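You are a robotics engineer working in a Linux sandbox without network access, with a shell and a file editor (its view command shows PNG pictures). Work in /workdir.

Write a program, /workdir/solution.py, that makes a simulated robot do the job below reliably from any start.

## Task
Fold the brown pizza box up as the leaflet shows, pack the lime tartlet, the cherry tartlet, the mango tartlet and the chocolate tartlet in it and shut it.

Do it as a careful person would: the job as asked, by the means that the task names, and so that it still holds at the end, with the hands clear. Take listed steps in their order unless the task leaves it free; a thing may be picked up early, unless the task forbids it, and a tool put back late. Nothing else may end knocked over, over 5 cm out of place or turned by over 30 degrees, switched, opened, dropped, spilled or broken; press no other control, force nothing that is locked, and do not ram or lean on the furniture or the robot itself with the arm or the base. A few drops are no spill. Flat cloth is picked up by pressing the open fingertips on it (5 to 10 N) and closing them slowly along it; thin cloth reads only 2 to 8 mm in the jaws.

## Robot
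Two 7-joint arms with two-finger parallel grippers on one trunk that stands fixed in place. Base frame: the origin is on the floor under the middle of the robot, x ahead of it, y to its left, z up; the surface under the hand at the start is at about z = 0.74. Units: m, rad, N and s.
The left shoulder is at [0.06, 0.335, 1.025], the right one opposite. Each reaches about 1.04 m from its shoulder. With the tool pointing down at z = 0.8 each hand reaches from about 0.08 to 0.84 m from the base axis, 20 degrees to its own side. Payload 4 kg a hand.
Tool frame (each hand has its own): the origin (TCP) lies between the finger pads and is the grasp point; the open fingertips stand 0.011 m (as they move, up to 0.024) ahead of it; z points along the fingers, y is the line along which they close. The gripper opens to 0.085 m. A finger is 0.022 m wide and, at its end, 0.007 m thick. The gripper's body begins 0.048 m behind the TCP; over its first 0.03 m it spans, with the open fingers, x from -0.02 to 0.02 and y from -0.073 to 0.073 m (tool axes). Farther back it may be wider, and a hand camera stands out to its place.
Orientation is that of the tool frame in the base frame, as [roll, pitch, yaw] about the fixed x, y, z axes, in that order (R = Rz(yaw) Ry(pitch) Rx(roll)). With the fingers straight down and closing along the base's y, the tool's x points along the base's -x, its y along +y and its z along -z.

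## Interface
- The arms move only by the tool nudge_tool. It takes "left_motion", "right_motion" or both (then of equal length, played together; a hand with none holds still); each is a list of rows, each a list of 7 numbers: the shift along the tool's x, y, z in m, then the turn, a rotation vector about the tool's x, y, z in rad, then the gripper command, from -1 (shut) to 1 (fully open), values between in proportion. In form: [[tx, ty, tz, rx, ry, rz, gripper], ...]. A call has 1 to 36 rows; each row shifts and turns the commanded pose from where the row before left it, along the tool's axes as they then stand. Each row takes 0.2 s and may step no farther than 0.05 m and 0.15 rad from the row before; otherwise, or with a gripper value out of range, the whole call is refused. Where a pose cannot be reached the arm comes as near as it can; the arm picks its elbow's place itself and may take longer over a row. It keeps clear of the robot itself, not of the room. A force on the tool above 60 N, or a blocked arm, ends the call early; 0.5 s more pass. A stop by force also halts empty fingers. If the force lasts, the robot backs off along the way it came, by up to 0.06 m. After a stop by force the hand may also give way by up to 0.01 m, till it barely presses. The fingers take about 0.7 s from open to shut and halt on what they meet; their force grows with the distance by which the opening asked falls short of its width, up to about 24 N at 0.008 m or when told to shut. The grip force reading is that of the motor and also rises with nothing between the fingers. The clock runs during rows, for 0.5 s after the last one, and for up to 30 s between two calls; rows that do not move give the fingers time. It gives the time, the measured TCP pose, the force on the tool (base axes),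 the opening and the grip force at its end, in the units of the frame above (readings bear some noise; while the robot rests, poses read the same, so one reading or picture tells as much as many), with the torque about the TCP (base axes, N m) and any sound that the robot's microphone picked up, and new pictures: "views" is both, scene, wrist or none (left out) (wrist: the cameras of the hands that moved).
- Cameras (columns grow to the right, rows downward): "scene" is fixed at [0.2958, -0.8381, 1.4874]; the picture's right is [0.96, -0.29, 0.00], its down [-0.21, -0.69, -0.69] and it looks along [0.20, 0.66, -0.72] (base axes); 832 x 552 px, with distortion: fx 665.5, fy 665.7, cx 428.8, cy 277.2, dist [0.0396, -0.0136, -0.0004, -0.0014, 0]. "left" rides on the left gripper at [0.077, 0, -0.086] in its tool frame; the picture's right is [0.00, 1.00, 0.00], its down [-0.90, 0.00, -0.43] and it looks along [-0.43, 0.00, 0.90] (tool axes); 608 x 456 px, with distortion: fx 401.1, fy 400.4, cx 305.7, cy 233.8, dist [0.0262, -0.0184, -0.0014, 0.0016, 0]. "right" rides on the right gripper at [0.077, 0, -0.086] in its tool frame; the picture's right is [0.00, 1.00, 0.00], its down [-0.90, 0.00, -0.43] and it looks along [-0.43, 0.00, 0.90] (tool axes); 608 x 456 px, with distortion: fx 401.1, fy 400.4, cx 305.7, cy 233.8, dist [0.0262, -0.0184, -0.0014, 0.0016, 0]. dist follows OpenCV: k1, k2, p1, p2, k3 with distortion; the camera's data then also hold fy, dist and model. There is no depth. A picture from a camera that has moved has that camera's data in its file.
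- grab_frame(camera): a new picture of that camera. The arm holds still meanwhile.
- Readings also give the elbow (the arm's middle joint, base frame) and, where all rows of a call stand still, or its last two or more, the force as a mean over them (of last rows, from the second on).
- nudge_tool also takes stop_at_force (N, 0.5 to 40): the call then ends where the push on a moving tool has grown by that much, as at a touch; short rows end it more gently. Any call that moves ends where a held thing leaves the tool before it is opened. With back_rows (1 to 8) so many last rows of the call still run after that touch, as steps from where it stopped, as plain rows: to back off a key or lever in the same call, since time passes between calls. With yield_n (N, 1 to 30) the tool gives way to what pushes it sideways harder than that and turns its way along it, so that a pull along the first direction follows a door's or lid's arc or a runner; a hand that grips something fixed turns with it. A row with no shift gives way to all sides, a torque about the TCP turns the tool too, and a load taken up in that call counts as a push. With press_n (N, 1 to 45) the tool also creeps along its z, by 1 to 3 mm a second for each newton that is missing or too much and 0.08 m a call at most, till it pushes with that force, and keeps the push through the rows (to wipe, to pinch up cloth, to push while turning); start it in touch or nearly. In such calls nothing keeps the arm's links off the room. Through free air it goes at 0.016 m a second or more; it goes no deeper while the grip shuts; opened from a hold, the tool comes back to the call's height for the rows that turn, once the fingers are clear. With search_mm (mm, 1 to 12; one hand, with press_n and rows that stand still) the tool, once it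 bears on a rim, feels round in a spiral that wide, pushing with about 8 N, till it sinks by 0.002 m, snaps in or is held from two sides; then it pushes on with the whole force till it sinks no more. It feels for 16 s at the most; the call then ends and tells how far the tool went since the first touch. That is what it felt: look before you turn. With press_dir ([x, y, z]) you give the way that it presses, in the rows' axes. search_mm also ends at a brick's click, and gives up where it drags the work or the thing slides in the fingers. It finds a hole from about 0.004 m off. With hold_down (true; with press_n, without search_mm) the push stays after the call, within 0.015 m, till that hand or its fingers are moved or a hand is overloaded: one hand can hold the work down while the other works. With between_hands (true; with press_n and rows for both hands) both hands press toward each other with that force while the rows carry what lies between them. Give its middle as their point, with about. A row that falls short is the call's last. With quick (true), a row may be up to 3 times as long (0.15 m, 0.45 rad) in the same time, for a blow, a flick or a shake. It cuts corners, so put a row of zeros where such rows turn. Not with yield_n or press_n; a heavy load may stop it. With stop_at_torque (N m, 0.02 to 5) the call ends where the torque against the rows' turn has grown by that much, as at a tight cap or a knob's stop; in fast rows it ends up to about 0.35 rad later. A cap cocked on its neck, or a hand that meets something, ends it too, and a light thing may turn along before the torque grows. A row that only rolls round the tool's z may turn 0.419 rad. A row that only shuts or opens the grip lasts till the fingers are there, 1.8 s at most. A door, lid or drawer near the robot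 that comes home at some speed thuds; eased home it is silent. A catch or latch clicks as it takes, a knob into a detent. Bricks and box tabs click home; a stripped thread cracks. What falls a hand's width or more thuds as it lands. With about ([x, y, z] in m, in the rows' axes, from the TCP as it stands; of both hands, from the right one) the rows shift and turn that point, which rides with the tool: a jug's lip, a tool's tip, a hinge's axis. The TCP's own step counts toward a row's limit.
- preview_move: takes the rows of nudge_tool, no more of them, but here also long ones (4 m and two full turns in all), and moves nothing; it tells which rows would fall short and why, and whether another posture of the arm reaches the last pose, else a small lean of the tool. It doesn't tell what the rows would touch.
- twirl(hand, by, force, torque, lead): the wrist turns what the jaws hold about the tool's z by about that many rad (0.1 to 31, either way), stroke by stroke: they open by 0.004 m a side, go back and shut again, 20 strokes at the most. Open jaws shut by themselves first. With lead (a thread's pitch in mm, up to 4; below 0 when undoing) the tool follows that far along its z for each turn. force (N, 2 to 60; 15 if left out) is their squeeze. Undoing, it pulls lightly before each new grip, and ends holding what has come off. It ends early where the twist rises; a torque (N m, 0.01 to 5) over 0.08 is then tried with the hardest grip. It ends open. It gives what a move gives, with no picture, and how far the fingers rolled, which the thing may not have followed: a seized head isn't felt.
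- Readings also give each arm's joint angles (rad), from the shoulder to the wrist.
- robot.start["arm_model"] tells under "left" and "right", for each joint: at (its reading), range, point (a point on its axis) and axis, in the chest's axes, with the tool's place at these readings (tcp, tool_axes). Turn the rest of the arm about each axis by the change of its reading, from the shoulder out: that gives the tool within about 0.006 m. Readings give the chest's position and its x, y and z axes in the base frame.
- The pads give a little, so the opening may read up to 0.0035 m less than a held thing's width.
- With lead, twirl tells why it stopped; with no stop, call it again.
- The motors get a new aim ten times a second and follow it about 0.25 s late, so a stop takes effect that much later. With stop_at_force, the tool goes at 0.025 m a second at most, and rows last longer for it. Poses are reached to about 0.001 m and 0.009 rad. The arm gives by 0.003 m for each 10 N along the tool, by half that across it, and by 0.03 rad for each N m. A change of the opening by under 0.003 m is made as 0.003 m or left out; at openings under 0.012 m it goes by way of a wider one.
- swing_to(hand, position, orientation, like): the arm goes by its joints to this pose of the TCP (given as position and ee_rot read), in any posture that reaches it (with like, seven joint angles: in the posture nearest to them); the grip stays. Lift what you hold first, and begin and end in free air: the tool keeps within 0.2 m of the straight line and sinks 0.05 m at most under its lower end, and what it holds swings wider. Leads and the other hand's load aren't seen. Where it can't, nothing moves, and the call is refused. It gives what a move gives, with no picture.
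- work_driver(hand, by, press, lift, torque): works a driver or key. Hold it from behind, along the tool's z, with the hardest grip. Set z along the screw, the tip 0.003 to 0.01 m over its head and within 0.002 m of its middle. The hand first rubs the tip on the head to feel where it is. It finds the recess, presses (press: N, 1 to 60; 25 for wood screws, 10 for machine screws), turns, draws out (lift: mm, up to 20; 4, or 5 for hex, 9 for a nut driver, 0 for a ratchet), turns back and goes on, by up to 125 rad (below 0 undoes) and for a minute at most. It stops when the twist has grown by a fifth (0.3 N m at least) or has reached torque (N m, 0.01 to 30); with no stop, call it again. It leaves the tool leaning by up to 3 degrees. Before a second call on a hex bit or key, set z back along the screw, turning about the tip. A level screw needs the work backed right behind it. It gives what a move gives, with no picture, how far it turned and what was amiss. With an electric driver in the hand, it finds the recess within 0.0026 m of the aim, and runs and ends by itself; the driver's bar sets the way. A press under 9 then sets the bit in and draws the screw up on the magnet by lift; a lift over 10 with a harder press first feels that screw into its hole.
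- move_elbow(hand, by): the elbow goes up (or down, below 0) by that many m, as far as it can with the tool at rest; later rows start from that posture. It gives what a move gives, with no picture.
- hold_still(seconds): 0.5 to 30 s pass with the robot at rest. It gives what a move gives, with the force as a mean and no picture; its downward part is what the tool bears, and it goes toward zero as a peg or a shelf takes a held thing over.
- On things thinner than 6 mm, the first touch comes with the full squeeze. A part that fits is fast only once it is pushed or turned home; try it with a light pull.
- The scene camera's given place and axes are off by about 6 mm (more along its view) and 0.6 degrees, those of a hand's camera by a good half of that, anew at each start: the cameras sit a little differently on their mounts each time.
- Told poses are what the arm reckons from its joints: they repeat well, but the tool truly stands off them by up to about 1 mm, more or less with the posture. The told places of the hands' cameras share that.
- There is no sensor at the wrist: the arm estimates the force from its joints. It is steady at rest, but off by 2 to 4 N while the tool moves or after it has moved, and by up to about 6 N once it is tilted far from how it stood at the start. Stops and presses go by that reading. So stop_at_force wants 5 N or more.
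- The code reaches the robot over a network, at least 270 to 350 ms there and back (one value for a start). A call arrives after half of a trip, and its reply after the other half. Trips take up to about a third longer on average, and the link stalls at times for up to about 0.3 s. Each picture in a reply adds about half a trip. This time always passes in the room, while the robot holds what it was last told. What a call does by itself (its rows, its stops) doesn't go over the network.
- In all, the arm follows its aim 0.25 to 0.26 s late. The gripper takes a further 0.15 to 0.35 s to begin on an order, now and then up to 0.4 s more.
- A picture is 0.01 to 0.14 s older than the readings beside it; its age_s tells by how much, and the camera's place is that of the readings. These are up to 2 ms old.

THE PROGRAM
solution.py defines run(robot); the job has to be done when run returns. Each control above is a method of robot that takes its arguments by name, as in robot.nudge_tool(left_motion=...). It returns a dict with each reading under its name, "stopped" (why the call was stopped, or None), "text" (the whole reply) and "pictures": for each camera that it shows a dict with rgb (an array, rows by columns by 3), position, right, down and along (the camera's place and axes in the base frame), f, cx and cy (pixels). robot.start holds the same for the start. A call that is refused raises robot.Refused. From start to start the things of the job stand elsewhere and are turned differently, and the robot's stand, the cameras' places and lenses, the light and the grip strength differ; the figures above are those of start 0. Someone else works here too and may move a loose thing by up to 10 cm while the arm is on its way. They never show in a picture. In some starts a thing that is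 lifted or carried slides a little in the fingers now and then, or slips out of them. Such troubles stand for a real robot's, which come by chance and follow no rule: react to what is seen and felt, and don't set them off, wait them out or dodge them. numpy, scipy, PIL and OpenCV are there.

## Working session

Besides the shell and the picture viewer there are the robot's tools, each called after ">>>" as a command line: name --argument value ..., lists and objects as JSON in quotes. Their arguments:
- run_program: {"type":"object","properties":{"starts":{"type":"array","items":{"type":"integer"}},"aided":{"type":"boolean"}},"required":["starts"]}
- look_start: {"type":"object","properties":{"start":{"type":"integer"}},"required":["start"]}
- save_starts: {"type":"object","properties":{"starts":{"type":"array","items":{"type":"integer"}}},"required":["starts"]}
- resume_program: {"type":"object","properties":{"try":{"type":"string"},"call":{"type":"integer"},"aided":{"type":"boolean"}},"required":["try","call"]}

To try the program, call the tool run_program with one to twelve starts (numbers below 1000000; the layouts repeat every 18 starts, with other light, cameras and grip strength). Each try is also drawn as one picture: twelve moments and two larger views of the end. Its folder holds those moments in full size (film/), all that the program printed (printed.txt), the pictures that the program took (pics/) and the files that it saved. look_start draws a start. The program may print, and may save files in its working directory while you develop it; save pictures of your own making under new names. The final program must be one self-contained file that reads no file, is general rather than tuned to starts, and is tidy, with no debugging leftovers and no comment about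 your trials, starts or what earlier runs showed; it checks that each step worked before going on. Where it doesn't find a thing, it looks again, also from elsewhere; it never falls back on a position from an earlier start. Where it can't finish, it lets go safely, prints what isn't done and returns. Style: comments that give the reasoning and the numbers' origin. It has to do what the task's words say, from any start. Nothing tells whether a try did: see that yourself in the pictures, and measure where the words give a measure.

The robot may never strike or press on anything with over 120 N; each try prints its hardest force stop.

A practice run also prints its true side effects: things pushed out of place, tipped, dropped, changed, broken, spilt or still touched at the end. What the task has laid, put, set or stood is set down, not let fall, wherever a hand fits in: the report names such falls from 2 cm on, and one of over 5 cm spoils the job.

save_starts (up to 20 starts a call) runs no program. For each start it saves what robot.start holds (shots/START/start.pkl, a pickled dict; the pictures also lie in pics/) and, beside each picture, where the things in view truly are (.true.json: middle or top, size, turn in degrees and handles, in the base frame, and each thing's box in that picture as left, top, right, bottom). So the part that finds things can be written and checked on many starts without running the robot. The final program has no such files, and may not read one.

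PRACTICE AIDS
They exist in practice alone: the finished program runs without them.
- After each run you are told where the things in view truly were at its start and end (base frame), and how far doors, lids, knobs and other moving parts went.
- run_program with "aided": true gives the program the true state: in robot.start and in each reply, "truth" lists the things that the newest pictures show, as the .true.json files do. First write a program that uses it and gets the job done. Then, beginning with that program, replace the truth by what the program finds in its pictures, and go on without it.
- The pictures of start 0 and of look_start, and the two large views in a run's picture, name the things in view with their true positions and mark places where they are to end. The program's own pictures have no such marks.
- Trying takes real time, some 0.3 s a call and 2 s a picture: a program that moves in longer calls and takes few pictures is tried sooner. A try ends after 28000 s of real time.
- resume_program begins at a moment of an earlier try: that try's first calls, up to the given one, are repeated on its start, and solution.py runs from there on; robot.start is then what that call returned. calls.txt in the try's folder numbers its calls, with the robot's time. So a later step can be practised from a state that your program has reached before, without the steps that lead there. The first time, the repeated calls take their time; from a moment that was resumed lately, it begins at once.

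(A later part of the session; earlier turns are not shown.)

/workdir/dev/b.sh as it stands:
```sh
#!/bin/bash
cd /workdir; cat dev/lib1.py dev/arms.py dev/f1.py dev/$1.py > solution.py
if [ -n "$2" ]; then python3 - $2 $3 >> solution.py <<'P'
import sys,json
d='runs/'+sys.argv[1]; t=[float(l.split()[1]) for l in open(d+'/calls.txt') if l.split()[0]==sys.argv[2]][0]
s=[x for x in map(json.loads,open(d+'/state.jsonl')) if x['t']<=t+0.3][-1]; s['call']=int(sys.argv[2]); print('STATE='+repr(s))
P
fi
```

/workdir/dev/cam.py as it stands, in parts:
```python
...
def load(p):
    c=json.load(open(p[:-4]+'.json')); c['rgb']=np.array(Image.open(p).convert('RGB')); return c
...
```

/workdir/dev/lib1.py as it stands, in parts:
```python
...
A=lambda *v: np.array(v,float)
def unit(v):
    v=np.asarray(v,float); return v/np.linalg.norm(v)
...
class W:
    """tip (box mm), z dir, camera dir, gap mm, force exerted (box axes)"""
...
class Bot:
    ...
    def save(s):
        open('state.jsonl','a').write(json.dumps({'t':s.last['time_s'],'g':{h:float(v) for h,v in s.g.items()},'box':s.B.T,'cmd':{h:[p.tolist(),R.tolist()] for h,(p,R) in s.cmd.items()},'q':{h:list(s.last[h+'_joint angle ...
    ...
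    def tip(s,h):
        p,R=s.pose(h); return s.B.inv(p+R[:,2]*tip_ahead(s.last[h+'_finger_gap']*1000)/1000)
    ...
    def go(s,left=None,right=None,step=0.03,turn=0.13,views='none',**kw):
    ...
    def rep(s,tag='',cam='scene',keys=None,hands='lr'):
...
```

```bash
cd /workdir/dev; cat lib1.py; echo ------; cat f1.py; echo ------; cat e14.py; echo -----; cat e15.py; echo ----; cat e12.py
```

```text
import numpy as np, cv2, json
from scipy.spatial.transform import Rotation as Rot
np.set_printoptions(precision=1, suppress=True, linewidth=160)
STATE=None
A=lambda *v: np.array(v,float)
def unit(v):
    v=np.asarray(v,float); return v/np.linalg.norm(v)
def frame(z, x):
    z=unit(z); x=np.asarray(x,float); x=unit(x-z*(x@z))
    return np.column_stack([x,np.cross(z,x),z])
def rot(axis,deg): return Rot.from_rotvec(unit(axis)*np.radians(deg)).as_matrix()
sind=lambda a: np.sin(np.radians(a)); cosd=lambda a: np.cos(np.radians(a))
X,Y,Z=np.eye(3)
DOWN=frame(-Z,-X); Z0=0.74
def tip_ahead(gap): return np.interp(gap,[0,12,25,40,55.6,71,85],[23.8,24.4,23.8,22.3,19.8,15.8,10.7])
def rodr(a,t):
    K=np.array([[0,-a[2],a[1]],[a[2],0,-a[0]],[-a[1],a[0],0]]); return np.eye(3)+np.sin(t)*K+(1-np.cos(t))*K@K
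class Arm:
    def __init__(s,start,h):
        m=start['arm_model'][h]; s.at=np.array(m['at']); s.lim=np.array(m['range'])
        C=np.array(start['chest position']); s.pt=np.array(m['point'])+C; s.ax=np.array(m['axis']); s.ax/=np.linalg.norm(s.ax,axis=1)[:,None]
        s.tcp=np.array(m['tcp'])+C; s.R0=Rot.from_matrix(np.array(m['tool_axes']).T).as_matrix()
    def fk(s,q):
        R=np.eye(3); t=np.zeros(3); P=[];AX=[]
        for p,a,d in zip(s.pt,s.ax,q-s.at):
            P.append(R@p+t); AX.append(R@a); Q=rodr(a,d); t=t+R@(p-Q@p); R=R@Q
        return R@s.tcp+t,R@s.R0,np.array(P),np.array(AX)
    def give(s,q,F,at=0.024):
        c,R,P,AX=s.fk(np.array(q)); J=np.vstack([np.cross(AX,c-P).T,AX.T]); z=R[:,2]; M=np.cross(z*at,F)
        e=J@(np.array([1,1,1,1,2,2,2])*1e-3*(J.T@np.r_[F,M]))
        return e[:3]+0.00015*(F+z*(z@F)), e[3:]+0.015*M
class Quit(Exception): pass
class W:
    """tip (box mm), z dir, camera dir, gap mm, force exerted (box axes)"""
    def __init__(s,tip=None,z=None,x=None,gap=None,f=None,n=None): s.tip,s.z,s.x,s.gap,s.f,s.n=tip,z,x,gap,f,n
class Bot:
    def __init__(s,robot,B=None):
        s.r=robot; s.last=robot.start; s.cmd={}; s.g={}; s.w={}; s.calls=0
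        s.arm={h:Arm(robot.start,h) for h in ('left','right')} if 'arm_model' in robot.start else {h:Arm(ARMS,h) for h in ('left','right')}
        s.B=B
        for h in ('left','right'):
            s.cmd[h]=s.pose(h); s.g[h]=s.last[h+'_finger_gap']*1000
            if s.g[h]<2: s.g[h]=0
        if STATE:
            s.calls=STATE['call']; s.g=STATE['g']; s.B=Box({'box':STATE['box']})
            s.cmd={h:(np.array(p),np.array(R)) for h,(p,R) in STATE['cmd'].items()}
    def save(s):
        open('state.jsonl','a').write(json.dumps({'t':s.last['time_s'],'g':{h:float(v) for h,v in s.g.items()},'box':s.B.T,'cmd':{h:[p.tolist(),R.tolist()] for h,(p,R) in s.cmd.items()},'q':{h:list(s.last[h+'_joint angles']) for h in s.cmd}})+'\n')
    def pose(s,h):
        return np.array(s.last[h+'_position']), Rot.from_euler('xyz',s.last[h+'_ee_rot']).as_matrix()
    def tip(s,h):
        p,R=s.pose(h); return s.B.inv(p+R[:,2]*tip_ahead(s.last[h+'_finger_gap']*1000)/1000)
    def force(s,h): return -s.B.R.T@np.array(s.last[h+'_ft_force'])
    def path(s,h,wps,step,turn):
        p,R=s.cmd[h]; g=s.g[h]; out=[]; B=s.B
        tip,Q0,f=s.w.get(h) or (B.inv(p+R[:,2]*tip_ahead(g)/1000),B.R.T@R,None)
        for w in wps:
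            if w.gap is not None: g=w.gap
            if w.tip is not None: tip=np.asarray(w.tip,float); f=None
            if w.z is not None or w.x is not None: Q0=frame(w.z if w.z is not None else Q0[:,2],w.x if w.x is not None else Q0[:,0])
            if w.f is not None: f=w.f
            Q=B.R@Q0; q=B(*tip)-Q[:,2]*tip_ahead(g)/1000
            if f is not None:
                dp,dr=s.arm[h].give(s.last[h+'_joint angles'],B.R@np.asarray(f,float)); q=q+dp; Q=Rot.from_rotvec(dr).as_matrix()@Q
            rv=Rot.from_matrix(R.T@Q).as_rotvec()
            n=max(w.n or 1,int(np.ceil(max(np.linalg.norm(q-p)/step,np.linalg.norm(rv)/turn))))
            for i in range(1,n+1): out.append((p+(q-p)*i/n,R@Rot.from_rotvec(rv*i/n).as_matrix(),g))
            p,R=q,Q
        s.w[h]=(tip,Q0,f)
        return out
    def go(s,left=None,right=None,step=0.03,turn=0.13,views='none',**kw):
        P={h:s.path(h,w,step,turn) for h,w in (('left',left),('right',right)) if w is not None}
        n=max(len(v) for v in P.values())
        for h in P: P[h]+= [P[h][-1]]*(n-len(P[h]))
        for a in range(0,n,36):
            args={}
            for h in P:
                p,R=s.cmd[h]; rows=[]
                for q,Q,g in P[h][a:a+36]:
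                    rows.append([*map(float,R.T@(q-p)),*map(float,Rot.from_matrix(R.T@Q).as_rotvec()),float(np.clip(g/42.5-1,-1,1))]); p,R=q,Q
                args[h+'_motion']=rows; s.cmd[h]=(p,R); s.g[h]=g
            if a+36>=n and views!='none': args['views']=views
            s.last=s.r.nudge_tool(**args,**kw); s.calls+=1
            for ln in s.last['text'].split('\n'):
                if any(k in ln for k in('out of reach','sound','heard','clear of','click','itself')):
                    print('  !!',ln[:200])
                    for h in P:
                        if ln.startswith(h+' hand out'): raise Quit
            if s.last['stopped'] or kw.get('press_n'):
                if s.last['stopped']: print('  STOP',s.last['stopped'][:70])
                for h in P: s.cmd[h]=s.pose(h); s.w.pop(h,None)
            s.save()
            if s.last['stopped']: break
        return s.last
    def look(s,cam='scene'):
        s.calls+=1; r=s.r.grab_frame(camera=cam); s.T=truth(r); return r
    def rep(s,tag='',cam='scene',keys=None,hands='lr'):
        o=f'[{s.calls}] {tag}'
        for h in ('left','right'):
            if h[0] in hands: o+=f" |{h[0]} {s.tip(h)} F{s.force(h)}"
        if cam:
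            s.look(cam); T=s.T
            o+=' '+' '.join(f"{''.join(x[0] for x in k.split()) if ' ' in k else k}={v['now']}" for k,v in T.items() if 'now' in v and (abs(v['now'])>1.5 if keys is None else k in keys))
            if 'box' in T: o+=f" box{s.B.inv(T['box']['centre'])[:2]} {T['box']['yaw']}"
        print(o)
def truth(res):
    t=res.get('truth') or []
    if isinstance(t,dict): t=t.get('things',t)
    return {x['name'].replace('brown pizza box','').strip() or 'box':x for x in t}
class Box:
    def __init__(s,T):
        s.T={k:T['box'][k] for k in('centre','yaw')}; s.c=np.array(T['box']['centre']); s.c[2]=Z0; s.R=rot(Z,T['box']['yaw'])
    def __call__(s,x,y,z): return s.c+s.R@np.array([x,y,z])/1000
    def inv(s,p): return s.R.T@(np.asarray(p)-s.c)*1000
def run(robot):
    try: main(robot)
    except Quit: print('quit')
------
class Hinge:
    def __init__(s,H,u,L): s.H=np.asarray(H,float); s.u=np.asarray(u,float); s.L=L
    def rad(s,t): return cosd(t)*s.u+sind(t)*Z
    def tan(s,t): return -sind(t)*s.u+cosd(t)*Z
    def at(s,t,lam,d,cam,f=None,n=None,off=0):
        z=-Z*cosd(lam)-s.u*sind(lam); nn=-s.u*cosd(lam)+Z*sind(lam)
        C=s.H+s.L*s.rad(t)-1.3*s.tan(t)+off*s.u
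        E=C+d*z if t+lam<90 else C-d*s.rad(t)
        return W(E-11*nn,z,cam,0,f,n)
def hold_path(at,lean,cam,f):
    z=unit(-Z-lean); R=frame(z,cam); up=11*abs(R[2,0])+5*abs(R[2,1])
    return [W(A(*at,90),z,cam,0),W(A(*at,2.6+up+8))],[W(A(*at,2.6+up),n=2),W(f=f,n=3)]
def clear(b,*hands,z=100):
    b.go(**{h:[W(A(*b.tip(h)[:2],b.tip(h)[2]+3),n=2),W(A(*b.tip(h)[:2],z))] for h in hands})
def lift(b,p,h,hg,cam,hold,N=21,Ty=6,rises=(3,25)):
    u=hg.u; deg=lambda mm: np.degrees(np.arcsin(mm/hg.L))
    def f(t): return -N*np.interp(t,[15,35],[1,0.8])*hg.rad(t)+Ty*min(1,0.13+0.095*t)*hg.tan(t)
    s=hg.at(0,0,0,cam,off=7)
    b.go(**{h:hold[0],p:[W(s.tip+90*Z,s.z,cam,0),W(s.tip+8*Z)]})
    b.go(**{h:hold[1],p:[hg.at(0,0,0,cam,-4*Z,3,off=5)]})
    for rise in rises:
        ts=deg(np.r_[0,0,np.arange(1,min(rise,6),1.0),np.arange(6,rise,2.5),rise])
        b.go(**{p:[hg.at(0,0,0,cam,-4*Z,2,off=3),W(n=2),hg.at(0,0,0,cam,-4*Z),W(f=-N*u-3*Z,n=3),W(n=2)]+[hg.at(t,0,0,cam,f(t)) for t in ts]})
        d=(b.tip(p)-hg.at(ts[-1],0,0,cam).tip)@u
        if abs(d)<4: hg.H=hg.H+d*u
        t=0.35*ts[-1]
        b.go(**{p:[hg.at(x,0,0,cam,-0.7*N*hg.rad(x)) for x in np.linspace(ts[-1],t,5)[1:]]+[hg.at(t,0,0,cam,None,3,off=4)]})
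def crease(b,p,hg,cam,top,lam=12,Ty=6,t0=12,N=13,dwell=8,back=None):
    L=lambda t: np.interp(t,[50,top],[0,lam]); d0=hg.L*sind(t0)-1.5; D=lambda t: np.interp(t,[t0,50,70],[d0,12,9])
    def f(t):
        T=Ty*min(1,0.2+(t-t0)/25); n=min(N,1.1*Ty/max(sind(t),0.01))
        return -n*hg.u+Z*(T-n*sind(t))/cosd(t) if t<40 else (-hg.u*Ty/sind(t) if t<90 else T*hg.tan(t))
    b.go(**{p:[hg.at(t0,0,d0,cam,None,2,off=4),W(n=2),hg.at(t0,0,d0,cam,f(t0),3)]+[hg.at(t,L(t),D(t),cam,f(t)) for t in [*np.arange(t0,45,3),*np.arange(48,top,6),top]]})
    if not dwell: return
    b.r.hold_still(seconds=dwell); b.calls+=1
    b.go(**{p:[hg.at(t,L(t),9,cam,Ty*hg.tan(t)*max(0,(t/top-0.6)/0.4)) for t in np.arange(top,0.6*top-15,-8)]})
def ear(b,p,sx,sy,top,side=80):
    # ear frame: hinge foot H, e = along the straight ear, n = inward normal of the side
    H=A(sx*(91.4+22*cosd(side)),sy*93.3,0); e=sy*Y; n=-sx*X
    def at(t,r,z=14):
        d=cosd(t)*e+sind(t)*n; m=-sind(t)*e+cosd(t)*n
        corner=A(11*np.sign(m[0]),9*np.sign(m[1]),0)
        soft=A(11*np.clip(m[0]*4,-1,1),9*np.clip(m[1]*4,-1,1),0)
        return W(H+r*d-1.3*m-soft+z*Z,-Z,-X,0)
    s=at(-15,36)
    b.go(**{p:[W(s.tip+70*Z,-Z,-X,0),s]+[at(t,36) for t in [*np.arange(-5,top,10),top]]})
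    b.r.hold_still(seconds=4); b.calls+=1; 
    w=[at(t,36) for t in np.arange(top,0.6*top-20,-12)]
    b.go(**{p:w+[W(w[-1].tip+70*Z)]})
def tray(b,F,L):
    for s,p,h in ((-1,F,L),(1,F,L)):
        hg=Hinge(A(s*91.4,0,1.3),s*X,43.3)
        if s>0: b.go(**{h:[W(A(40,170,100),-Z)]}); b.go(**{p:[W(A(-90,-60,100),-Z),W(A(150,-60,100)),W(A(153,0,90))]})
        lift(b,p,h,hg,-X,hold_path((-s*40,0),-s*(0.42 if s>0 else 0.15)*X,-X,A(s*8,0,-36)))
        crease(b,p,hg,-X,132); clear(b,p,h); b.rep('side',hands='')
    for sy,p,h,at in ((-1,F,L,(0,130)),(1,L,F,(0,-120))):
        hp=hold_path(at,-sy*0.3*Y,-X,-15*Z)
        b.go(**{h:hp[0]+hp[1],p:[W(A(0,sy*130,100),-Z,-X)]})
        for sx in (-1,1): ear(b,p,sx,sy,146)
        clear(b,h); b.rep('ears',hands='')

def front_up(b,F,L):
    hg=Hinge(A(0,-96.6,1.3),-Y,91.4)
    b.go(**{L:[W(A(0,60,100),-Z)],F:[W(A(0,-195,100),-Z,Y)]})
    lift(b,F,L,hg,Y,hold_path((0,30),0.35*Y,-X,A(0,-4,-28)),N=12,Ty=3,rises=(3,40))
    crease(b,F,hg,Y,100,lam=0,Ty=3,t0=8,N=8,dwell=0); b.rep('up')
def front_release(b,F):
    hg=Hinge(A(0,-96.6,1.3),-Y,91.4)
    w=[hg.at(t,0,9,Y) for t in range(92,35,-8)]
    b.go(**{F:w+[W(w[-1].tip+A(0,-20,50)),W(x=-X,gap=46)]}); b.rep('rest')
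def front_over(b,F,x=0):
    def pads(yp,yt,z,f=None,n=None): return W(A(x,(yp+yt)/2,z),-Z,-X,yp-yt,f,n)
    def at(al,r=33,n=None):
        a2=min(0.7*al,95,90+(180-al)/3); c=A(-96.6,44.2)+6.9*A(sind(a2),cosd(a2))+r*A(sind(al),cosd(al))+1.3*A(-cosd(al),sind(al))
        yp=c[0]-np.interp(al,[60,90,100],[9,4,0]); yt=min(-98.2,yp-46) if al<=100 else -98.2
        return pads(yp,yt,c[1],n=n)
    b.go(**{F:[pads(-175,-221,110),pads(-175,-221,62),pads(-140,-186,68),pads(-115,-161,76)]+[at(a,n=2) for a in (10,20,30,40,50,60)]}); b.rep('60')
    for als in ((70,80,90),(100,110,120),(130,140,150),(160,170),(175,180)):
        b.go(**{F:[at(a,n=3) for a in als]},views='wrist'); b.rep(f'{als[-1]} gap {b.last[F+"_finger_gap"]}',hands=F[0])
    b.go(**{F:[W(gap=3,n=6)]},views='wrist'); b.rep(f'pinch gap {b.last[F+"_finger_gap"]}',hands=F[0])
    b.go(**{F:[W(gap=30,n=6)]},views='wrist'); b.rep('open',hands=F[0])
------
def main(robot):
    b=Bot(robot); F='right'; x=0
    def at(al,r=34,n=None,f=None):
        a2=min(0.8*al,95,90+(180-al)/3); c=A(-96.6,44.2)+6.9*A(sind(a2),cosd(a2))+r*A(sind(al),cosd(al))+1.3*A(-cosd(al),sind(al))
        return W(A(x,c[0]+np.interp(al,[20,60,80,100,150,180],[-11,-7,-6,6,7,10]),c[1]),-Z,-X,0,f,n)
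    b.go(**{F:[W(gap=0,n=5),W(A(0,-180,62)),W(A(0,-140,68)),W(A(0,-115,76))]+[at(a) for a in (10,20,30,40,50,60)]}); b.rep('60')
    for als in ((70,80,90),(100,110,120),(130,140),(150,160),(170,180)):
        b.go(**{F:[at(a,n=2,f=6*A(0,cosd(a),-sind(a))) for a in als]},views='wrist'); b.rep(f'{als[-1]}',hands=F[0])
    b.go(**{F:[W(f=-15*Y,n=4)]},views='wrist'); b.rep(f'push',hands=F[0])
-----
def main(robot):
    b=Bot(robot); F='right'; t=b.tip(F); K=['inner wall','wall top','front wall','left side','left front ear']
    for f in ((-14,-5),(-14,-10),(-14,-15)):
        b.go(**{F:[W(t,-Z,-X,0,A(0,*f),4)]},views='wrist'); b.rep(str(f),hands='r',keys=K)
    t=b.tip(F)
    b.go(**{F:[W(t+A(0,3,0),n=3),W(t+A(0,15,3),n=4),W(t+A(0,35,15),n=4),W(t+A(0,45,70),n=4)]},views='wrist'); b.rep('off',hands='r',keys=K)
----
def main(robot):
    b=Bot(robot,Box(truth(robot.start))); tray(b,'right','left'); front_up(b,'right','left'); front_release(b,'right'); front_over(b,'right')
```

```bash
cd /workdir; dev/b.sh e15 032_start1 67; tail -1 solution.py | cut -c1-200; ls runs | tail -5; cat runs/032_start1/calls.txt | tail -5
```

```text
STATE={'t': 209.6, 'g': {'left': 0.0, 'right': 0.0}, 'box': {'centre': [0.507, -0.097, 0.741], 'yaw': 6.0}, 'cmd': {'left': [[0.49715268615773145, -0.05689074925436191, 0.7482636894824632], [[-0.99463
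029_start1
030_start1
031_start1
032_start1
033_start1
63 205.5 s grab_frame
64 207.3 s nudge_tool
65 207.8 s grab_frame
66 209.6 s nudge_tool
67 210.1 s grab_frame
```

>>> resume_program --try "032_start1" --call 67 --aided true

```text
start 1: the program ran to its end; ended at 222 s after 8 calls; force stops 0; side effects: pie box is still touched; picture: runs/034_start1/film.png
truly, at the start (base frame, m): brown pizza box middle [0.507, -0.097, 0.741], turned 6.0 degrees; lime tartlet middle [0.431, 0.328, 0.755], turned 153.0 degrees; brown pizza box inside top [0.507, -0.095, 0.743], turned 6.0 degrees; cherry tartlet middle [0.34, -0.35, 0.755], turned 63.0 degrees; mango tartlet middle [0.617, 0.35, 0.755], turned -73.0 degrees; chocolate tartlet middle [0.653, -0.421, 0.755], turned 80.0 degrees; brown pizza box front wall middle [0.52, -0.215, 0.741], turned to -0.0 degrees (shut 90.0, open 0.0); brown pizza box wall top middle [0.522, -0.239, 0.741], turned to 0.0 degrees (shut 90.0, open 0.0); brown pizza box inner wall middle [0.525, -0.264, 0.741], turned to 0.0 degrees (shut 90.0, open 0.0); brown pizza box left front ear middle [0.407, -0.228, 0.741], turned to -0.0 degrees (shut 90.0, open 0.0); brown pizza box right front ear middle [0.632, -0.205, 0.741], turned to -0.0 degrees (shut 90.0, open 0.0); brown pizza box left side middle [0.395, -0.109, 0.741], turned to 0.0 degrees (shut 90.0, open 0.0); brown pizza box right side middle [0.62, -0.085, 0.741], turned to 0.0 degrees (shut 90.0, open 0.0); brown pizza box lid middle [0.483, 0.133, 0.741], turned to 0.0 degrees (shut 90.0, open 0.0); brown pizza box left lid wing middle [0.38, 0.125, 0.741], turned to 0.0 degrees (shut 90.0, open 0.0); brown pizza box lid flap middle [0.472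, 0.241, 0.741], turned to 0.0 degrees (shut 90.0, open 0.0)
truly, at the end (base frame, m): brown pizza box middle [0.505, -0.1, 0.741], turned 6.0 degrees; lime tartlet middle [0.431, 0.328, 0.755], turned 153.0 degrees; brown pizza box inside top [0.505, -0.098, 0.743], turned 6.0 degrees; cherry tartlet middle [0.34, -0.35, 0.755], turned 63.0 degrees; chocolate tartlet middle [0.653, -0.421, 0.755], turned 80.0 degrees; brown pizza box back wall middle [0.493, 0.018, 0.742], turned to 0.2 degrees (shut 90.0, open 0.0); brown pizza box inner wall middle [0.516, -0.202, 0.791], turned to 67.2 degrees (shut 90.0, open 0.0); brown pizza box right back ear middle [0.566, 0.003, 0.767], turned to 83.9 degrees (shut 90.0, open 0.0); brown pizza box left back ear middle [0.424, -0.012, 0.767], turned to 83.0 degrees (shut 90.0, open 0.0); brown pizza box right side middle [0.6, -0.089, 0.763], turned to 80.1 degrees (shut 90.0, open 0.0); brown pizza box left side middle [0.41, -0.11, 0.763], turned to 79.4 degrees (shut 90.0, open 0.0); brown pizza box wall top middle [0.518, -0.222, 0.779], turned to 36.8 degrees (shut 90.0, open 0.0); brown pizza box front wall middle [0.517, -0.209, 0.759], turned to 52.7 degrees (shut 90.0, open 0.0); brown pizza box left front ear middle [0.447, -0.204, 0.768], turned to 81.5 degrees (shut 90.0, open 0.0); brown pizza box right front ear middle [0.584, -0.188, 0.767], turned to 84.2 degrees (shut 90.0, open 0.0); brown pizza box lid middle [0.481, 0.13, 0.742], turned to -0.2 degrees (shut 90.0, open 0.0)
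truly, parts that move: brown pizza box front wall turns from 90 (shut) to 0 (open) degrees: -0 at the start, -0 to 93.4 on the way, 52.7 at the end; brown pizza box wall top turns from 90 (shut) to 0 (open) degrees: 0 at the start, 0 to 65.3 on the way, 36.8 at the end; brown pizza box inner wall turns from 90 (shut) to 0 (open) degrees: 0 at the start, 0 to 114.2 on the way, 67.2 at the end; brown pizza box left front ear turns from 90 (shut) to 0 (open) degrees: -0 at the start, -0 to 111.1 on the way, 81.5 at the end; brown pizza box right front ear turns from 90 (shut) to 0 (open) degrees: -0 at the start, -0 to 111.1 on the way, 84.2 at the end; brown pizza box left side turns from 90 (shut) to 0 (open) degrees: 0 at the start, 0 to 87.9 on the way, 79.4 at the end; brown pizza box right side turns from 90 (shut) to 0 (open) degrees: 0 at the start, 0 to 87.9 on the way, 80.1 at the end; brown pizza box lid turns from 90 (shut) to 0 (open) degrees: 0 at the start, -0.2 to 0 on the way, -0.2 at the end
[68] (-14, -5) |r [ -2.  -80.1  11.2] F[ -3.2 -13.8  -4.4] iw=114.2 wt=64.3 fw=90.1 ls=87.8 box[-1.5 -4.9] 6.0
[70] (-14, -10) |r [ -2.  -80.7  11.3] F[ -2.2 -13.9  -7.9] iw=114.1 wt=64.6 fw=90.1 ls=87.8 box[-1.5 -4.9] 6.0
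[72] (-14, -15) |r [ -2.3 -80.6   9.8] F[ -3.3 -14.7  -9.8] iw=113.1 wt=65.3 fw=90.0 ls=87.9 box[-1.5 -4.9] 6.0
[74] off |r [ -3.4 -36.5  80. ] F[-0.7  0.7  0.5] iw=67.2 ls=79.4 wt=36.8 fw=52.7 lfe=81.5 box[-2.3 -2.8] 6.0
```

```bash
cd /workdir; ls runs/034_start1/pics runs/032_start1/pics runs/034_start1/film; cat dev/mont.py
```

```text
runs/032_start1/pics:
077_scene.json
077_scene.png
079_scene.json
079_scene.png
080_right.json
080_right.png
081_scene.json
081_scene.png
082_right.json
082_right.png
083_scene.json
083_scene.png
084_right.json
084_right.png
085_scene.json
085_scene.png
086_right.json
086_right.png
087_scene.json
087_scene.png
088_right.json
088_right.png
089_scene.json
089_scene.png
090_right.json
090_right.png
091_scene.json
091_scene.png

runs/034_start1/film:
00_190s.png
01_200s.png
02_200s.png
03_210s.png
04_212s.png
05_212s.png
06_215s.png
07_215s.png
08_217s.png
09_222s.png
10_222s.png
11_222s.png

runs/034_start1/pics:
094_scene.json
094_scene.png
095_right.json
095_right.png
096_scene.json
096_scene.png
097_right.json
097_right.png
098_scene.json
098_scene.png
099_right.json
099_right.png
100_scene.json
100_scene.png
101_right.json
101_right.png
102_scene.json
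102_scene.png
import sys,glob
from PIL import Image, ImageDraw
# usage: mont.py out cols scale files...
out,cols,sc=sys.argv[1],int(sys.argv[2]),float(sys.argv[3]); fs=sys.argv[4:]
ims=[Image.open(f).convert('RGB') for f in fs]
W=int(max(i.width for i in ims)*sc);H=int(max(i.height for i in ims)*sc)
im=Image.new('RGB',(W*cols,H*((len(fs)+cols-1)//cols)))
for i,(f,a) in enumerate(zip(fs,ims)):
    a=a.resize((int(a.width*sc),int(a.height*sc)),Image.LANCZOS); ImageDraw.Draw(a).text((3,3),f.split('/')[-1],fill=(255,255,0))
    im.paste(a,((i%cols)*W,(i//cols)*H))
im.save(out)
```

View /workdir/runs/034_start1/film.png

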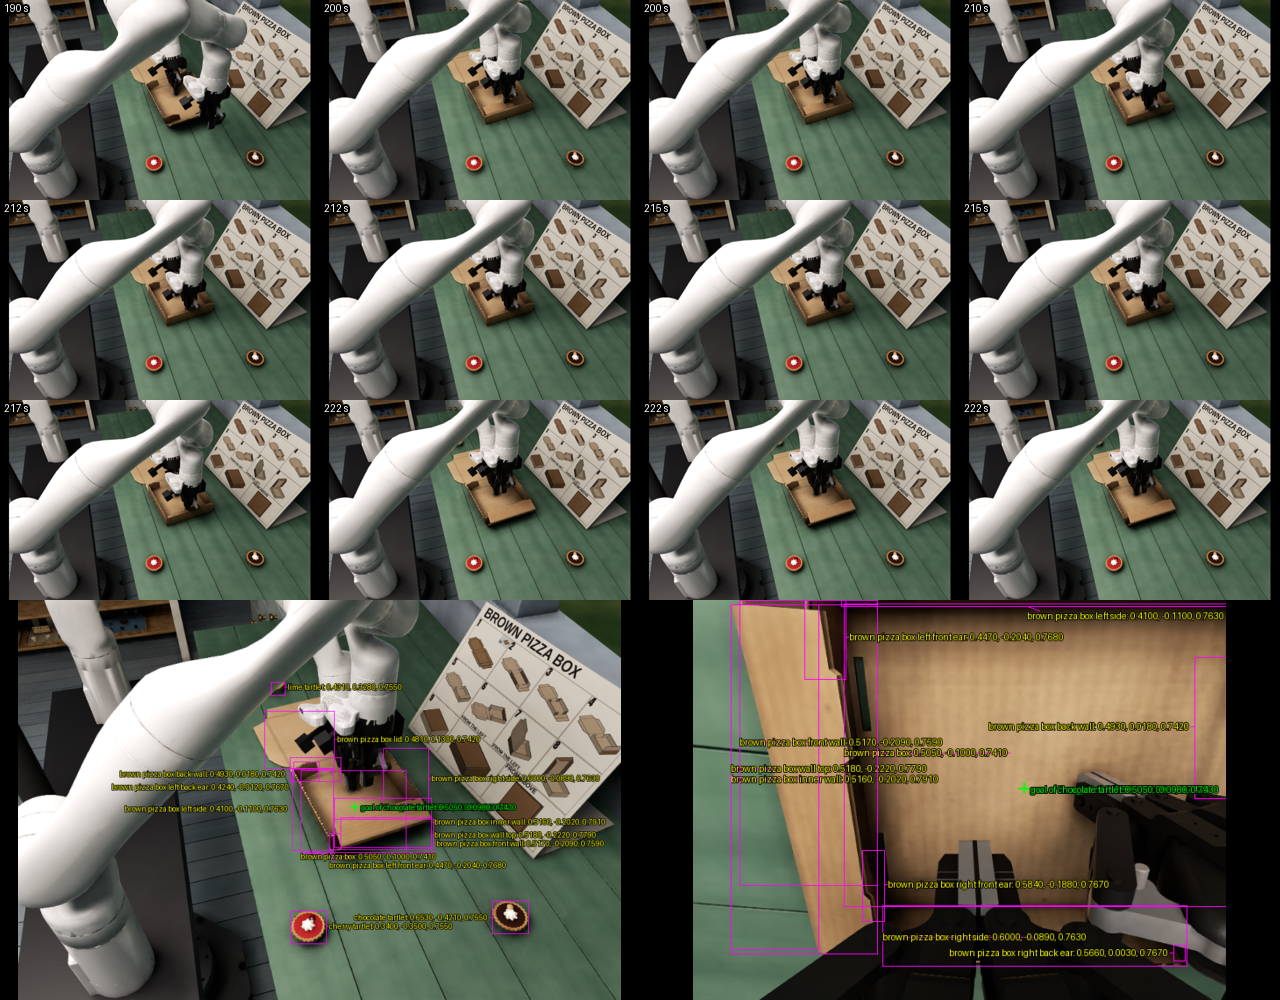

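```bash
cd /workdir; python3 dev/mont.py /tmp/m.png 2 1.0 runs/032_start1/pics/084_right.png runs/032_start1/pics/086_right.png runs/032_start1/pics/088_right.png runs/034_start1/pics/099_right.png; cat runs/032_start1/printed.txt
```

```text
[54] 60 |l [-0.4 30.2  2.4] F[ -2.2  -2.2 -23.5] |r [ -0.2 -70.1  70.7] F[ 0.7  2.5 -6.7] iw=14.5 wt=33.8 fw=92.5 rbe=83.9 lbe=83.1 rfe=99.8 lfe=99.8 rs=76.4 ls=76.4 box[-1.9  1.2] 6.0
[56] 90 |r [ -0.4 -60.9  51.5] F[  2.6   7.9 -13.9] iw=30.5 wt=52.6 fw=93.3 rfe=111.1 lfe=111.1 rbe=83.9 lbe=83.1 rs=81.1 ls=81.1 box[-1.9  1.2] 6.0
[58] 120 |r [  0.5 -58.2  45.4] F[  7.6   7.9 -38.2] iw=57.1 wt=40.9 fw=92.4 rfe=108.8 lfe=108.8 rbe=83.9 lbe=83.1 rs=83.0 ls=83.0 box[-1.9  1.2] 6.0
[60] 140 |r [  0.4 -60.3  41.7] F[ 11.2   1.8 -47.7] iw=76.0 wt=32.0 fw=91.6 rfe=104.9 lfe=105.0 rbe=83.9 lbe=83.1 rs=84.6 ls=84.7 box[-0.9  1.1] 6.0
[62] 160 |r [ -2.4 -68.6  13.2] F[ 2.2 -5.7 -4.2] iw=102.2 wt=61.9 fw=88.7 rfe=89.4 rbe=83.9 lbe=83.1 rs=86.9 ls=86.9 box[-0.9  1.1] 6.0
[64] 180 |r [ -2.  -76.   11.1] F[ 1.6 -8.1 -1.2] iw=113.4 wt=64.3 fw=90.0 rfe=89.6 rbe=83.9 lbe=83.1 rs=87.8 ls=87.8 box[-1.1 -0.9] 6.0
[66] push |r [ -1.7 -79.8  11.5] F[  0.8 -13.9  -2. ] iw=114.1 wt=64.3 fw=90.1 rfe=89.6 rbe=83.9 lbe=83.0 rs=87.8 ls=87.8 box[-1.4 -3.9] 6.0
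```

View /tmp/m.png

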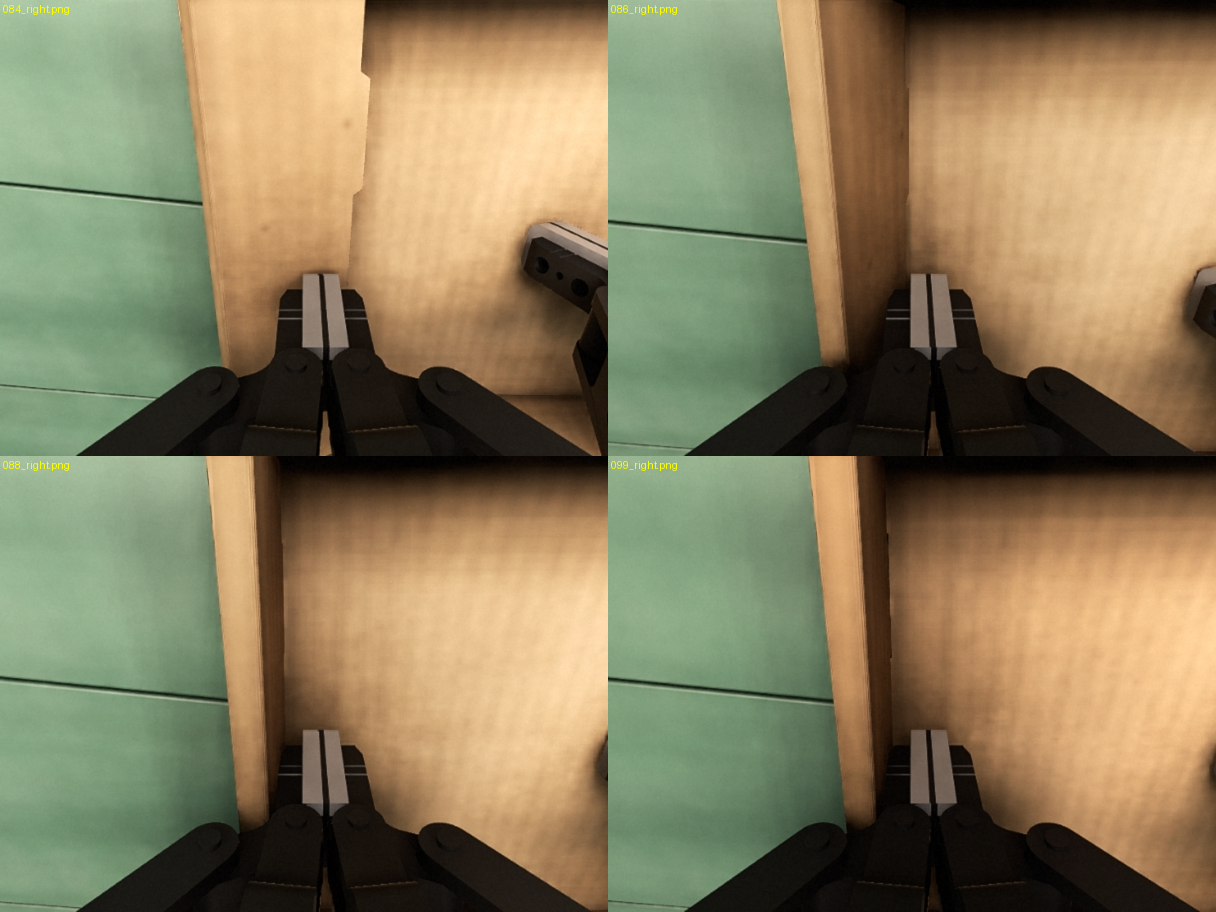

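```bash
cd /workdir; cat > dev/e16.py <<'E'
def main(robot):
    b=Bot(robot); F='right'; L='left'; t=b.tip(F); K=['inner wall','wall top','front wall','left side','left front ear']
    h=b.tip(L)
    b.go(**{L:[W(h+A(0,0,1.5),unit(-Z-0.75*Y),-X,0,A(0,0,-35),8)],F:[W(t,-Z,-X,0,A(0,-8,0),4)]})
    z=unit(-Z-0.3*Y)
    b.go(**{F:[W(t+A(0,-2,-1),z,-X,0,A(0,-8,0),6)]},views='wrist'); b.rep('lean',keys=K)
    t=b.tip(F)
    for f in ((-12,-5),(-16,-12),(-20,-20)):
        b.go(**{F:[W(t,z,-X,0,A(0,*f),4)]},views='wrist'); b.rep(str(f),hands='r',keys=K)
    t=b.tip(F)
    b.go(**{F:[W(t+A(0,3,0),n=3),W(t+A(0,15,3),n=4),W(t+A(0,25,15),n=4),W(t+A(0,25,70),n=4)]},views='wrist'); b.rep('off',hands='r',keys=K)
E
dev/b.sh e16 032_start1 67
```

```text
(no output)
```

>>> resume_program --try "032_start1" --call 67 --aided true

```text
start 1: the program ran to its end; ended at 227 s after 11 calls; force stops 0; side effects: pie box is still touched; picture: runs/035_start1/film.png
truly, at the start (base frame, m): brown pizza box middle [0.507, -0.097, 0.741], turned 6.0 degrees; lime tartlet middle [0.431, 0.328, 0.755], turned 153.0 degrees; brown pizza box inside top [0.507, -0.095, 0.743], turned 6.0 degrees; cherry tartlet middle [0.34, -0.35, 0.755], turned 63.0 degrees; mango tartlet middle [0.617, 0.35, 0.755], turned -73.0 degrees; chocolate tartlet middle [0.653, -0.421, 0.755], turned 80.0 degrees; brown pizza box front wall middle [0.52, -0.215, 0.741], turned to -0.0 degrees (shut 90.0, open 0.0); brown pizza box wall top middle [0.522, -0.239, 0.741], turned to 0.0 degrees (shut 90.0, open 0.0); brown pizza box inner wall middle [0.525, -0.264, 0.741], turned to 0.0 degrees (shut 90.0, open 0.0); brown pizza box left front ear middle [0.407, -0.228, 0.741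], turned to -0.0 degrees (shut 90.0, open 0.0); brown pizza box right front ear middle [0.632, -0.205, 0.741], turned to -0.0 degrees (shut 90.0, open 0.0); brown pizza box left side middle [0.395, -0.109, 0.741], turned to 0.0 degrees (shut 90.0, open 0.0); brown pizza box right side middle [0.62, -0.085, 0.741], turned to 0.0 degrees (shut 90.0, open 0.0); brown pizza box lid middle [0.483, 0.133, 0.741], turned to 0.0 degrees (shut 90.0, open 0.0); brown pizza box left lid wing middle [0.38, 0.125, 0.741], turned to 0.0 degrees (shut 90.0, open 0.0); brown pizza box lid flap middle [0.472, 0.241, 0.741], turned to 0.0 degrees (shut 90.0, open 0.0)
truly, at the end (base frame, m): brown pizza box middle [0.506, -0.102, 0.741], turned 6.0 degrees; lime tartlet middle [0.431, 0.328, 0.755], turned 153.0 degrees; brown pizza box inside top [0.506, -0.101, 0.743], turned 6.0 degrees; cherry tartlet middle [0.34, -0.35, 0.755], turned 63.0 degrees; chocolate tartlet middle [0.653, -0.421, 0.755], turned 80.0 degrees; brown pizza box inner wall middle [0.517, -0.205, 0.79], turned to 69.2 degrees (shut 90.0, open 0.0); brown pizza box back wall middle [0.493, 0.015, 0.741], turned to 0.3 degrees (shut 90.0, open 0.0); brown pizza box left back ear middle [0.424, -0.014, 0.767], turned to 83.0 degrees (shut 90.0, open 0.0); brown pizza box wall top middle [0.519, -0.224, 0.779], turned to 36.5 degrees (shut 90.0, open 0.0); brown pizza box front wall middle [0.518, -0.211, 0.759], turned to 52.7 degrees (shut 90.0, open 0.0); brown pizza box right side middle [0.6, -0.092, 0.763], turned to 80.1 degrees (shut 90.0, open 0.0); brown pizza box left side middle [0.411, -0.113, 0.763], turned to 79.4 degrees (shut 90.0, open 0.0); brown pizza box left front ear middle [0.448,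 -0.206, 0.768], turned to 81.5 degrees (shut 90.0, open 0.0); brown pizza box right front ear middle [0.584, -0.19, 0.767], turned to 84.2 degrees (shut 90.0, open 0.0); brown pizza box lid middle [0.481, 0.128, 0.742], turned to -0.2 degrees (shut 90.0, open 0.0); brown pizza box left lid wing middle [0.378, 0.119, 0.742], turned to 0.0 degrees (shut 90.0, open 0.0)
truly, parts that move: brown pizza box front wall turns from 90 (shut) to 0 (open) degrees: -0 at the start, -0 to 90.4 on the way, 52.7 at the end; brown pizza box wall top turns from 90 (shut) to 0 (open) degrees: 0 at the start, 0 to 64.7 on the way, 36.5 at the end; brown pizza box inner wall turns from 90 (shut) to 0 (open) degrees: 0 at the start, 0 to 117 on the way, 69.2 at the end; brown pizza box left front ear turns from 90 (shut) to 0 (open) degrees: -0 at the start, -0 to 89.8 on the way, 81.5 at the end; brown pizza box right front ear turns from 90 (shut) to 0 (open) degrees: -0 at the start, -0 to 89.8 on the way, 84.2 at the end; brown pizza box left side turns from 90 (shut) to 0 (open) degrees: 0 at the start, 0 to 87.9 on the way, 79.4 at the end; brown pizza box right side turns from 90 (shut) to 0 (open) degrees: 0 at the start, 0 to 87.9 on the way, 80.1 at the end; brown pizza box lid turns from 90 (shut) to 0 (open) degrees: 0 at the start, -0.2 to 0 on the way, -0.2 at the end
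[69] lean |l [-0.9 25.8  4. ] F[ -2.4   1.7 -37.2] |r [ -2.8 -84.4   9.8] F[-1.6 -4.8  2.4] iw=116.5 wt=62.8 fw=90.4 lfe=89.8 ls=87.8 box[-1.5 -4.9] 6.0
[71] (-12, -5) |r [ -2.9 -84.6   9.9] F[ -3.2 -11.8  -2.7] iw=117.0 wt=62.6 fw=90.4 lfe=89.8 ls=87.8 box[-1.5 -4.9] 6.0
[73] (-16, -12) |r [ -3.  -84.8   9.6] F[ -3.  -15.8 -11.1] iw=116.4 wt=63.2 fw=90.3 lfe=89.8 ls=87.8 box[-1.5 -4.9] 6.0
[75] (-20, -20) |r [ -3.6 -85.2   7.1] F[ -1.8 -18.9 -13.1] iw=115.1 fw=90.3 wt=64.7 lfe=89.7 ls=87.9 box[-1.5 -4.9] 6.0
[77] off |r [ -4.1 -61.7  77.3] F[0.8 1.3 0.9] iw=69.2 wt=36.5 fw=52.7 ls=79.4 lfe=81.5 box[-1.5 -4.9] 6.0
```

```bash
cd /workdir; python3 - <<'E'
import json,glob,collections,numpy as np
D=collections.defaultdict(list);S={}
for f in glob.glob('shots/*/pics/*.true.json'):
    t=json.load(open(f)); t=t.get('things',t) if isinstance(t,dict) else t
    T={x['name']:x for x in t}
    if 'brown pizza box' not in T: continue
    B=T['brown pizza box']; a=np.radians(B['yaw']); R=np.array([[np.cos(a),-np.sin(a)],[np.sin(a),np.cos(a)]])
    for n,x in T.items():
        if 'pizza' in n:
            c=x.get('centre',x.get('top')); D[n].append(R.T@(np.array(c[:2])-B['centre'][:2])*1000); S[n]=x
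for n in D: print(n,np.mean(D[n],0).round(1),len(D[n]),{k:v for k,v in S[n].items() if k not in('name','centre','box')})
E
```

```text
brown pizza box [0. 0.] 54 {'size': [0.183, 0.193, 0.003], 'yaw': 6.0, 'tilt': 0, 'foot_top_z': [0.74, 0.743]}
brown pizza box inside [-0.1  1.9] 54 {'top': [0.507, -0.095, 0.743], 'size': [0.156, 0.156], 'yaw': 6.0}
brown pizza box lid flap [ -0.  339.9] 42 {'handles': [[0.471, 0.251, 0.741]], 'moves': 'turns', 'axis': [0.99, 0.1, 0.0], 'pivot': [0.474, 0.224, 0.741], 'now': 0.0, 'shut_open': [90.0, 0.0]}
brown pizza box left lid wing [-103.8  234.2] 54 {'handles': [[0.369, 0.133, 0.741]], 'moves': 'turns', 'axis': [-0.1, 0.99, 0.0], 'pivot': [0.397, 0.124, 0.741], 'now': 0.0, 'shut_open': [90.0, 0.0]}
brown pizza box lid [-2.000e-01  2.314e+02] 51 {'moves': 'turns', 'axis': [0.99, 0.1, 0.0], 'pivot': [0.493, 0.042, 0.741], 'now': 0.0, 'shut_open': [90.0, 0.0]}
brown pizza box right lid wing [104.  234.1] 30 {'handles': [[0.556, 0.121, 0.741]], 'moves': 'turns', 'axis': [0.25, -0.97, 0.0], 'pivot': [0.533, 0.102, 0.741], 'now': 0.0, 'shut_open': [90.0, 0.0]}
brown pizza box left back ear [-113.   117.7] 36 {'handles': [[0.372, -0.038, 0.741]], 'moves': 'turns', 'axis': [0.97, 0.25, 0.0], 'pivot': [0.373, -0.082, 0.741], 'now': 0.0, 'shut_open': [90.0, 0.0]}
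brown pizza box left front ear [-113.1 -120.4] 45 {'handles': [[0.418, -0.248, 0.741]], 'moves': 'turns', 'axis': [-0.99, -0.1, 0.0], 'pivot': [0.404, -0.202, 0.741], 'now': -0.0, 'shut_open': [90.0, 0.0]}
brown pizza box back wall [ -0.  118.5] 48 {'moves': 'turns', 'axis': [0.97, 0.25, 0.0], 'pivot': [0.483, -0.05, 0.741], 'now': -0.0, 'shut_open': [90.0, 0.0]}
brown pizza box left side [-1.131e+02 -1.000e-01] 39 {'moves': 'turns', 'axis': [-0.1, 0.99, 0.0], 'pivot': [0.416, -0.107, 0.741], 'now': 0.0, 'shut_open': [90.0, 0.0]}
brown pizza box front wall [-1.000e-01 -1.182e+02] 42 {'moves': 'turns', 'axis': [-0.99, -0.1, 0.0], 'pivot': [0.517, -0.193, 0.741], 'now': -0.0, 'shut_open': [90.0, 0.0]}
brown pizza box wall top [ 1.000e-01 -1.431e+02] 48 {'moves': 'turns', 'axis': [-0.99, -0.1, 0.0], 'pivot': [0.522, -0.236, 0.741], 'now': 0.0, 'shut_open': [90.0, 0.0]}
brown pizza box inner wall [ 1.000e-01 -1.676e+02] 45 {'handles': [[0.526, -0.277, 0.741]], 'moves': 'turns', 'axis': [-0.99, -0.1, 0.0], 'pivot': [0.523, -0.243, 0.741], 'now': 0.0, 'shut_open': [90.0, 0.0]}
brown pizza box right front ear [ 113.2 -120. ] 27 {'handles': [[0.63, -0.226, 0.741]], 'moves': 'turns', 'axis': [-0.99, -0.1, 0.0], 'pivot': [0.63, -0.178, 0.741], 'now': -0.0, 'shut_open': [90.0, 0.0]}
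brown pizza box right side [113.    0.8] 18 {'moves': 'turns', 'axis': [0.1, -0.99, 0.0], 'pivot': [0.598, -0.088, 0.741], 'now': 0.0, 'shut_open': [90.0, 0.0]}
brown pizza box right back ear [112.7 117.7] 15 {'handles': [[0.578, 0.015, 0.741]], 'moves': 'turns', 'axis': [0.97, 0.25, 0.0], 'pivot': [0.594, -0.025, 0.741], 'now': 0.0, 'shut_open': [90.0, 0.0]}
```

```bash
cd /workdir; python3 - <<'E'
from PIL import Image
import glob
fs=sorted(glob.glob('runs/035_start1/pics/*_right.png'));print(fs)
ims=[Image.open(f).crop((150,0,400,330)).resize((500,660),Image.LANCZOS) for f in fs[:4:3]+fs[4:]]
im=Image.new('RGB',(500*len(ims),660))
for i,a in enumerate(ims): im.paste(a,(500*i,0))
im.save('/tmp/m.png')
E
```

```text
['runs/035_start1/pics/097_right.png', 'runs/035_start1/pics/099_right.png', 'runs/035_start1/pics/101_right.png', 'runs/035_start1/pics/103_right.png', 'runs/035_start1/pics/105_right.png']
```

View /tmp/m.png

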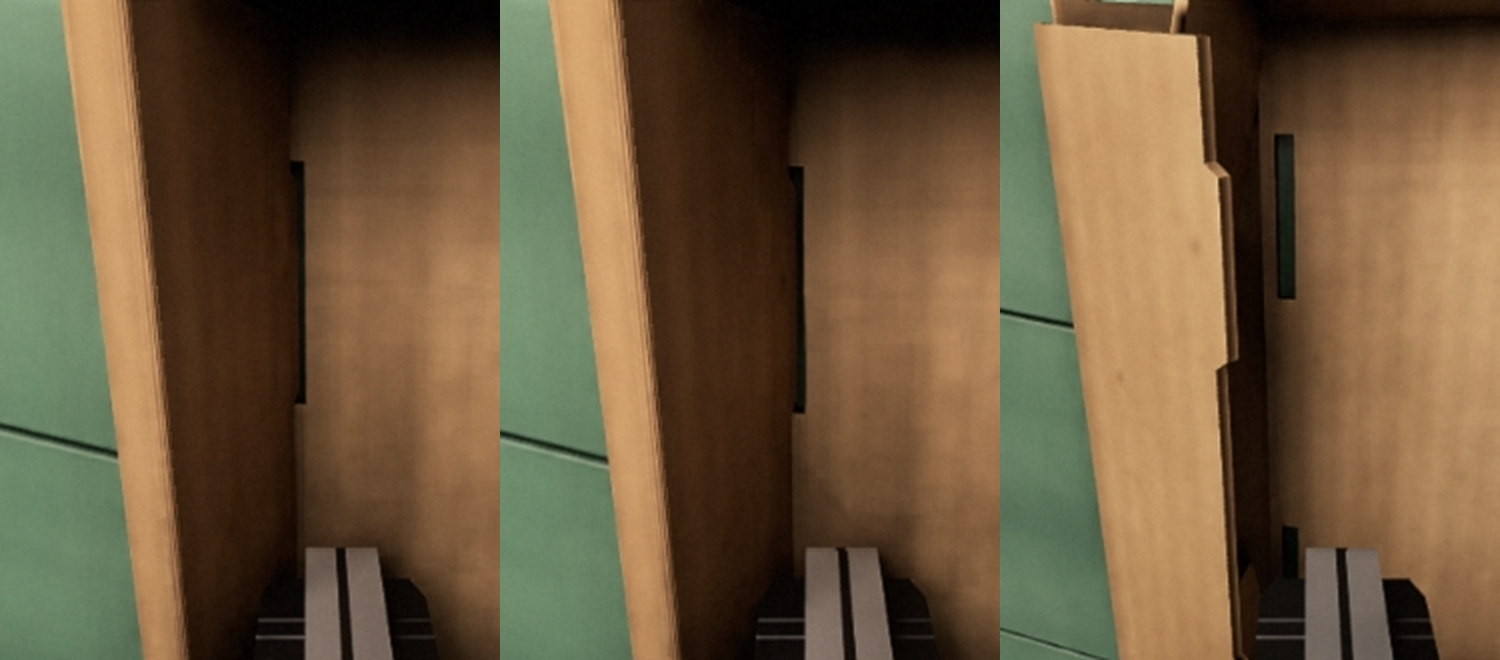

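```bash
cd /workdir; grep -v '^  ' runs/023_start1/printed.txt | cut -c1-220 | tail -22; cat > dev/e16.py <<'E'
def main(robot):
    b=Bot(robot); F='right'; L='left'; t=b.tip(F); K=['inner wall','wall top','front wall','left side','left front ear']
    h=b.tip(L)
    b.go(**{L:[W(h+A(0,0,1.0),unit(-Z-0.55*Y),-X,0,A(0,0,-38),8)],F:[W(t,-Z,-X,0,A(0,-8,0),4)]})
    for f in ((-10,-15),(-10,-22),(-10,-29),(-10,-36)):
        b.go(**{F:[W(t,-Z,-X,0,A(0,*f),4)]},views='wrist'); b.rep(str(f),hands='r',keys=K)
    t=b.tip(F)
    b.go(**{F:[W(t+A(0,3,0),n=3),W(t+A(0,15,3),n=4),W(t+A(0,25,15),n=4),W(t+A(0,25,70),n=4)]},views='wrist'); b.rep('off',hands='r',keys=K)
E
dev/b.sh e16 032_start1 67
```

```text
[7] push90 |r [-98.2   0.4  43.9] F[  3.5   2.9 -18.6] ls=93.4 box[ 2.  -0.2] 6.0
[9] off ls=36.3 box[ 2.  -0.2] 6.0
[11] push90 |r [-101.     0.2   36.2] F[ 5.5  1.6 -1.3] ls=91.9 box[ 2.  -0.2] 6.0
[13] off ls=52.8 box[ 2.  -0.2] 6.0
[15] push120 |r [-84.2  -0.1  32.2] F[ 5.   0.7 -2.9] ls=120.3 box[ 2.  -0.2] 6.0
[17] off ls=62.9 box[ 2.  -0.2] 6.0
[19] push135 |r [-77.2   0.2  26.9] F[ 4.8  0.6 -4.6] ls=135.1 box[ 2.  -0.2] 6.0
[21] off ls=72.1 box[ 2.  -0.2] 6.0
[23] push150 |r [-74.1   0.2  22.9] F[  9.3   1.  -14.5] ls=143.8 lbe=-19.3 lfe=-19.3 box[ 2.  -0.2] 6.0
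[25] off ls=79.8 lfe=-8.1 lbe=-8.0 box[ 2.  -0.2] 6.0
[27] push160 |r [-71.6  -0.8  20.1] F[ 11.8   0.7 -20.7] ls=151.4 lfe=-43.6 lbe=-43.6 box[ 2.  -0.2] 6.0
[29] off ls=86.2 lfe=-29.8 lbe=-29.8 box[ 2.  -0.2] 6.0
[31] push170 |r [-68.6  -0.9  13.7] F[  6.7   1.2 -19.3] ls=160.6 lfe=-77.6 lbe=-77.5 box[ 2.  -0.2] 6.0
[33] off ls=91.3 lfe=-38.6 lbe=-38.6 box[ 2.  -0.2] 6.0
[35] push180 |r [-68.7  -1.6  12.9] F[ 10.    3.2 -32. ] ls=161.6 lfe=-78.8 lbe=-78.8 box[ 2.  -0.2] 6.0
[37] off ls=94.5 lfe=-42.3 lbe=-42.3 box[ 2.  -0.2] 6.0
[38] 20s ls=94.4 lfe=-42.3 lbe=-42.3 box[ 2.  -0.2] 6.0
```

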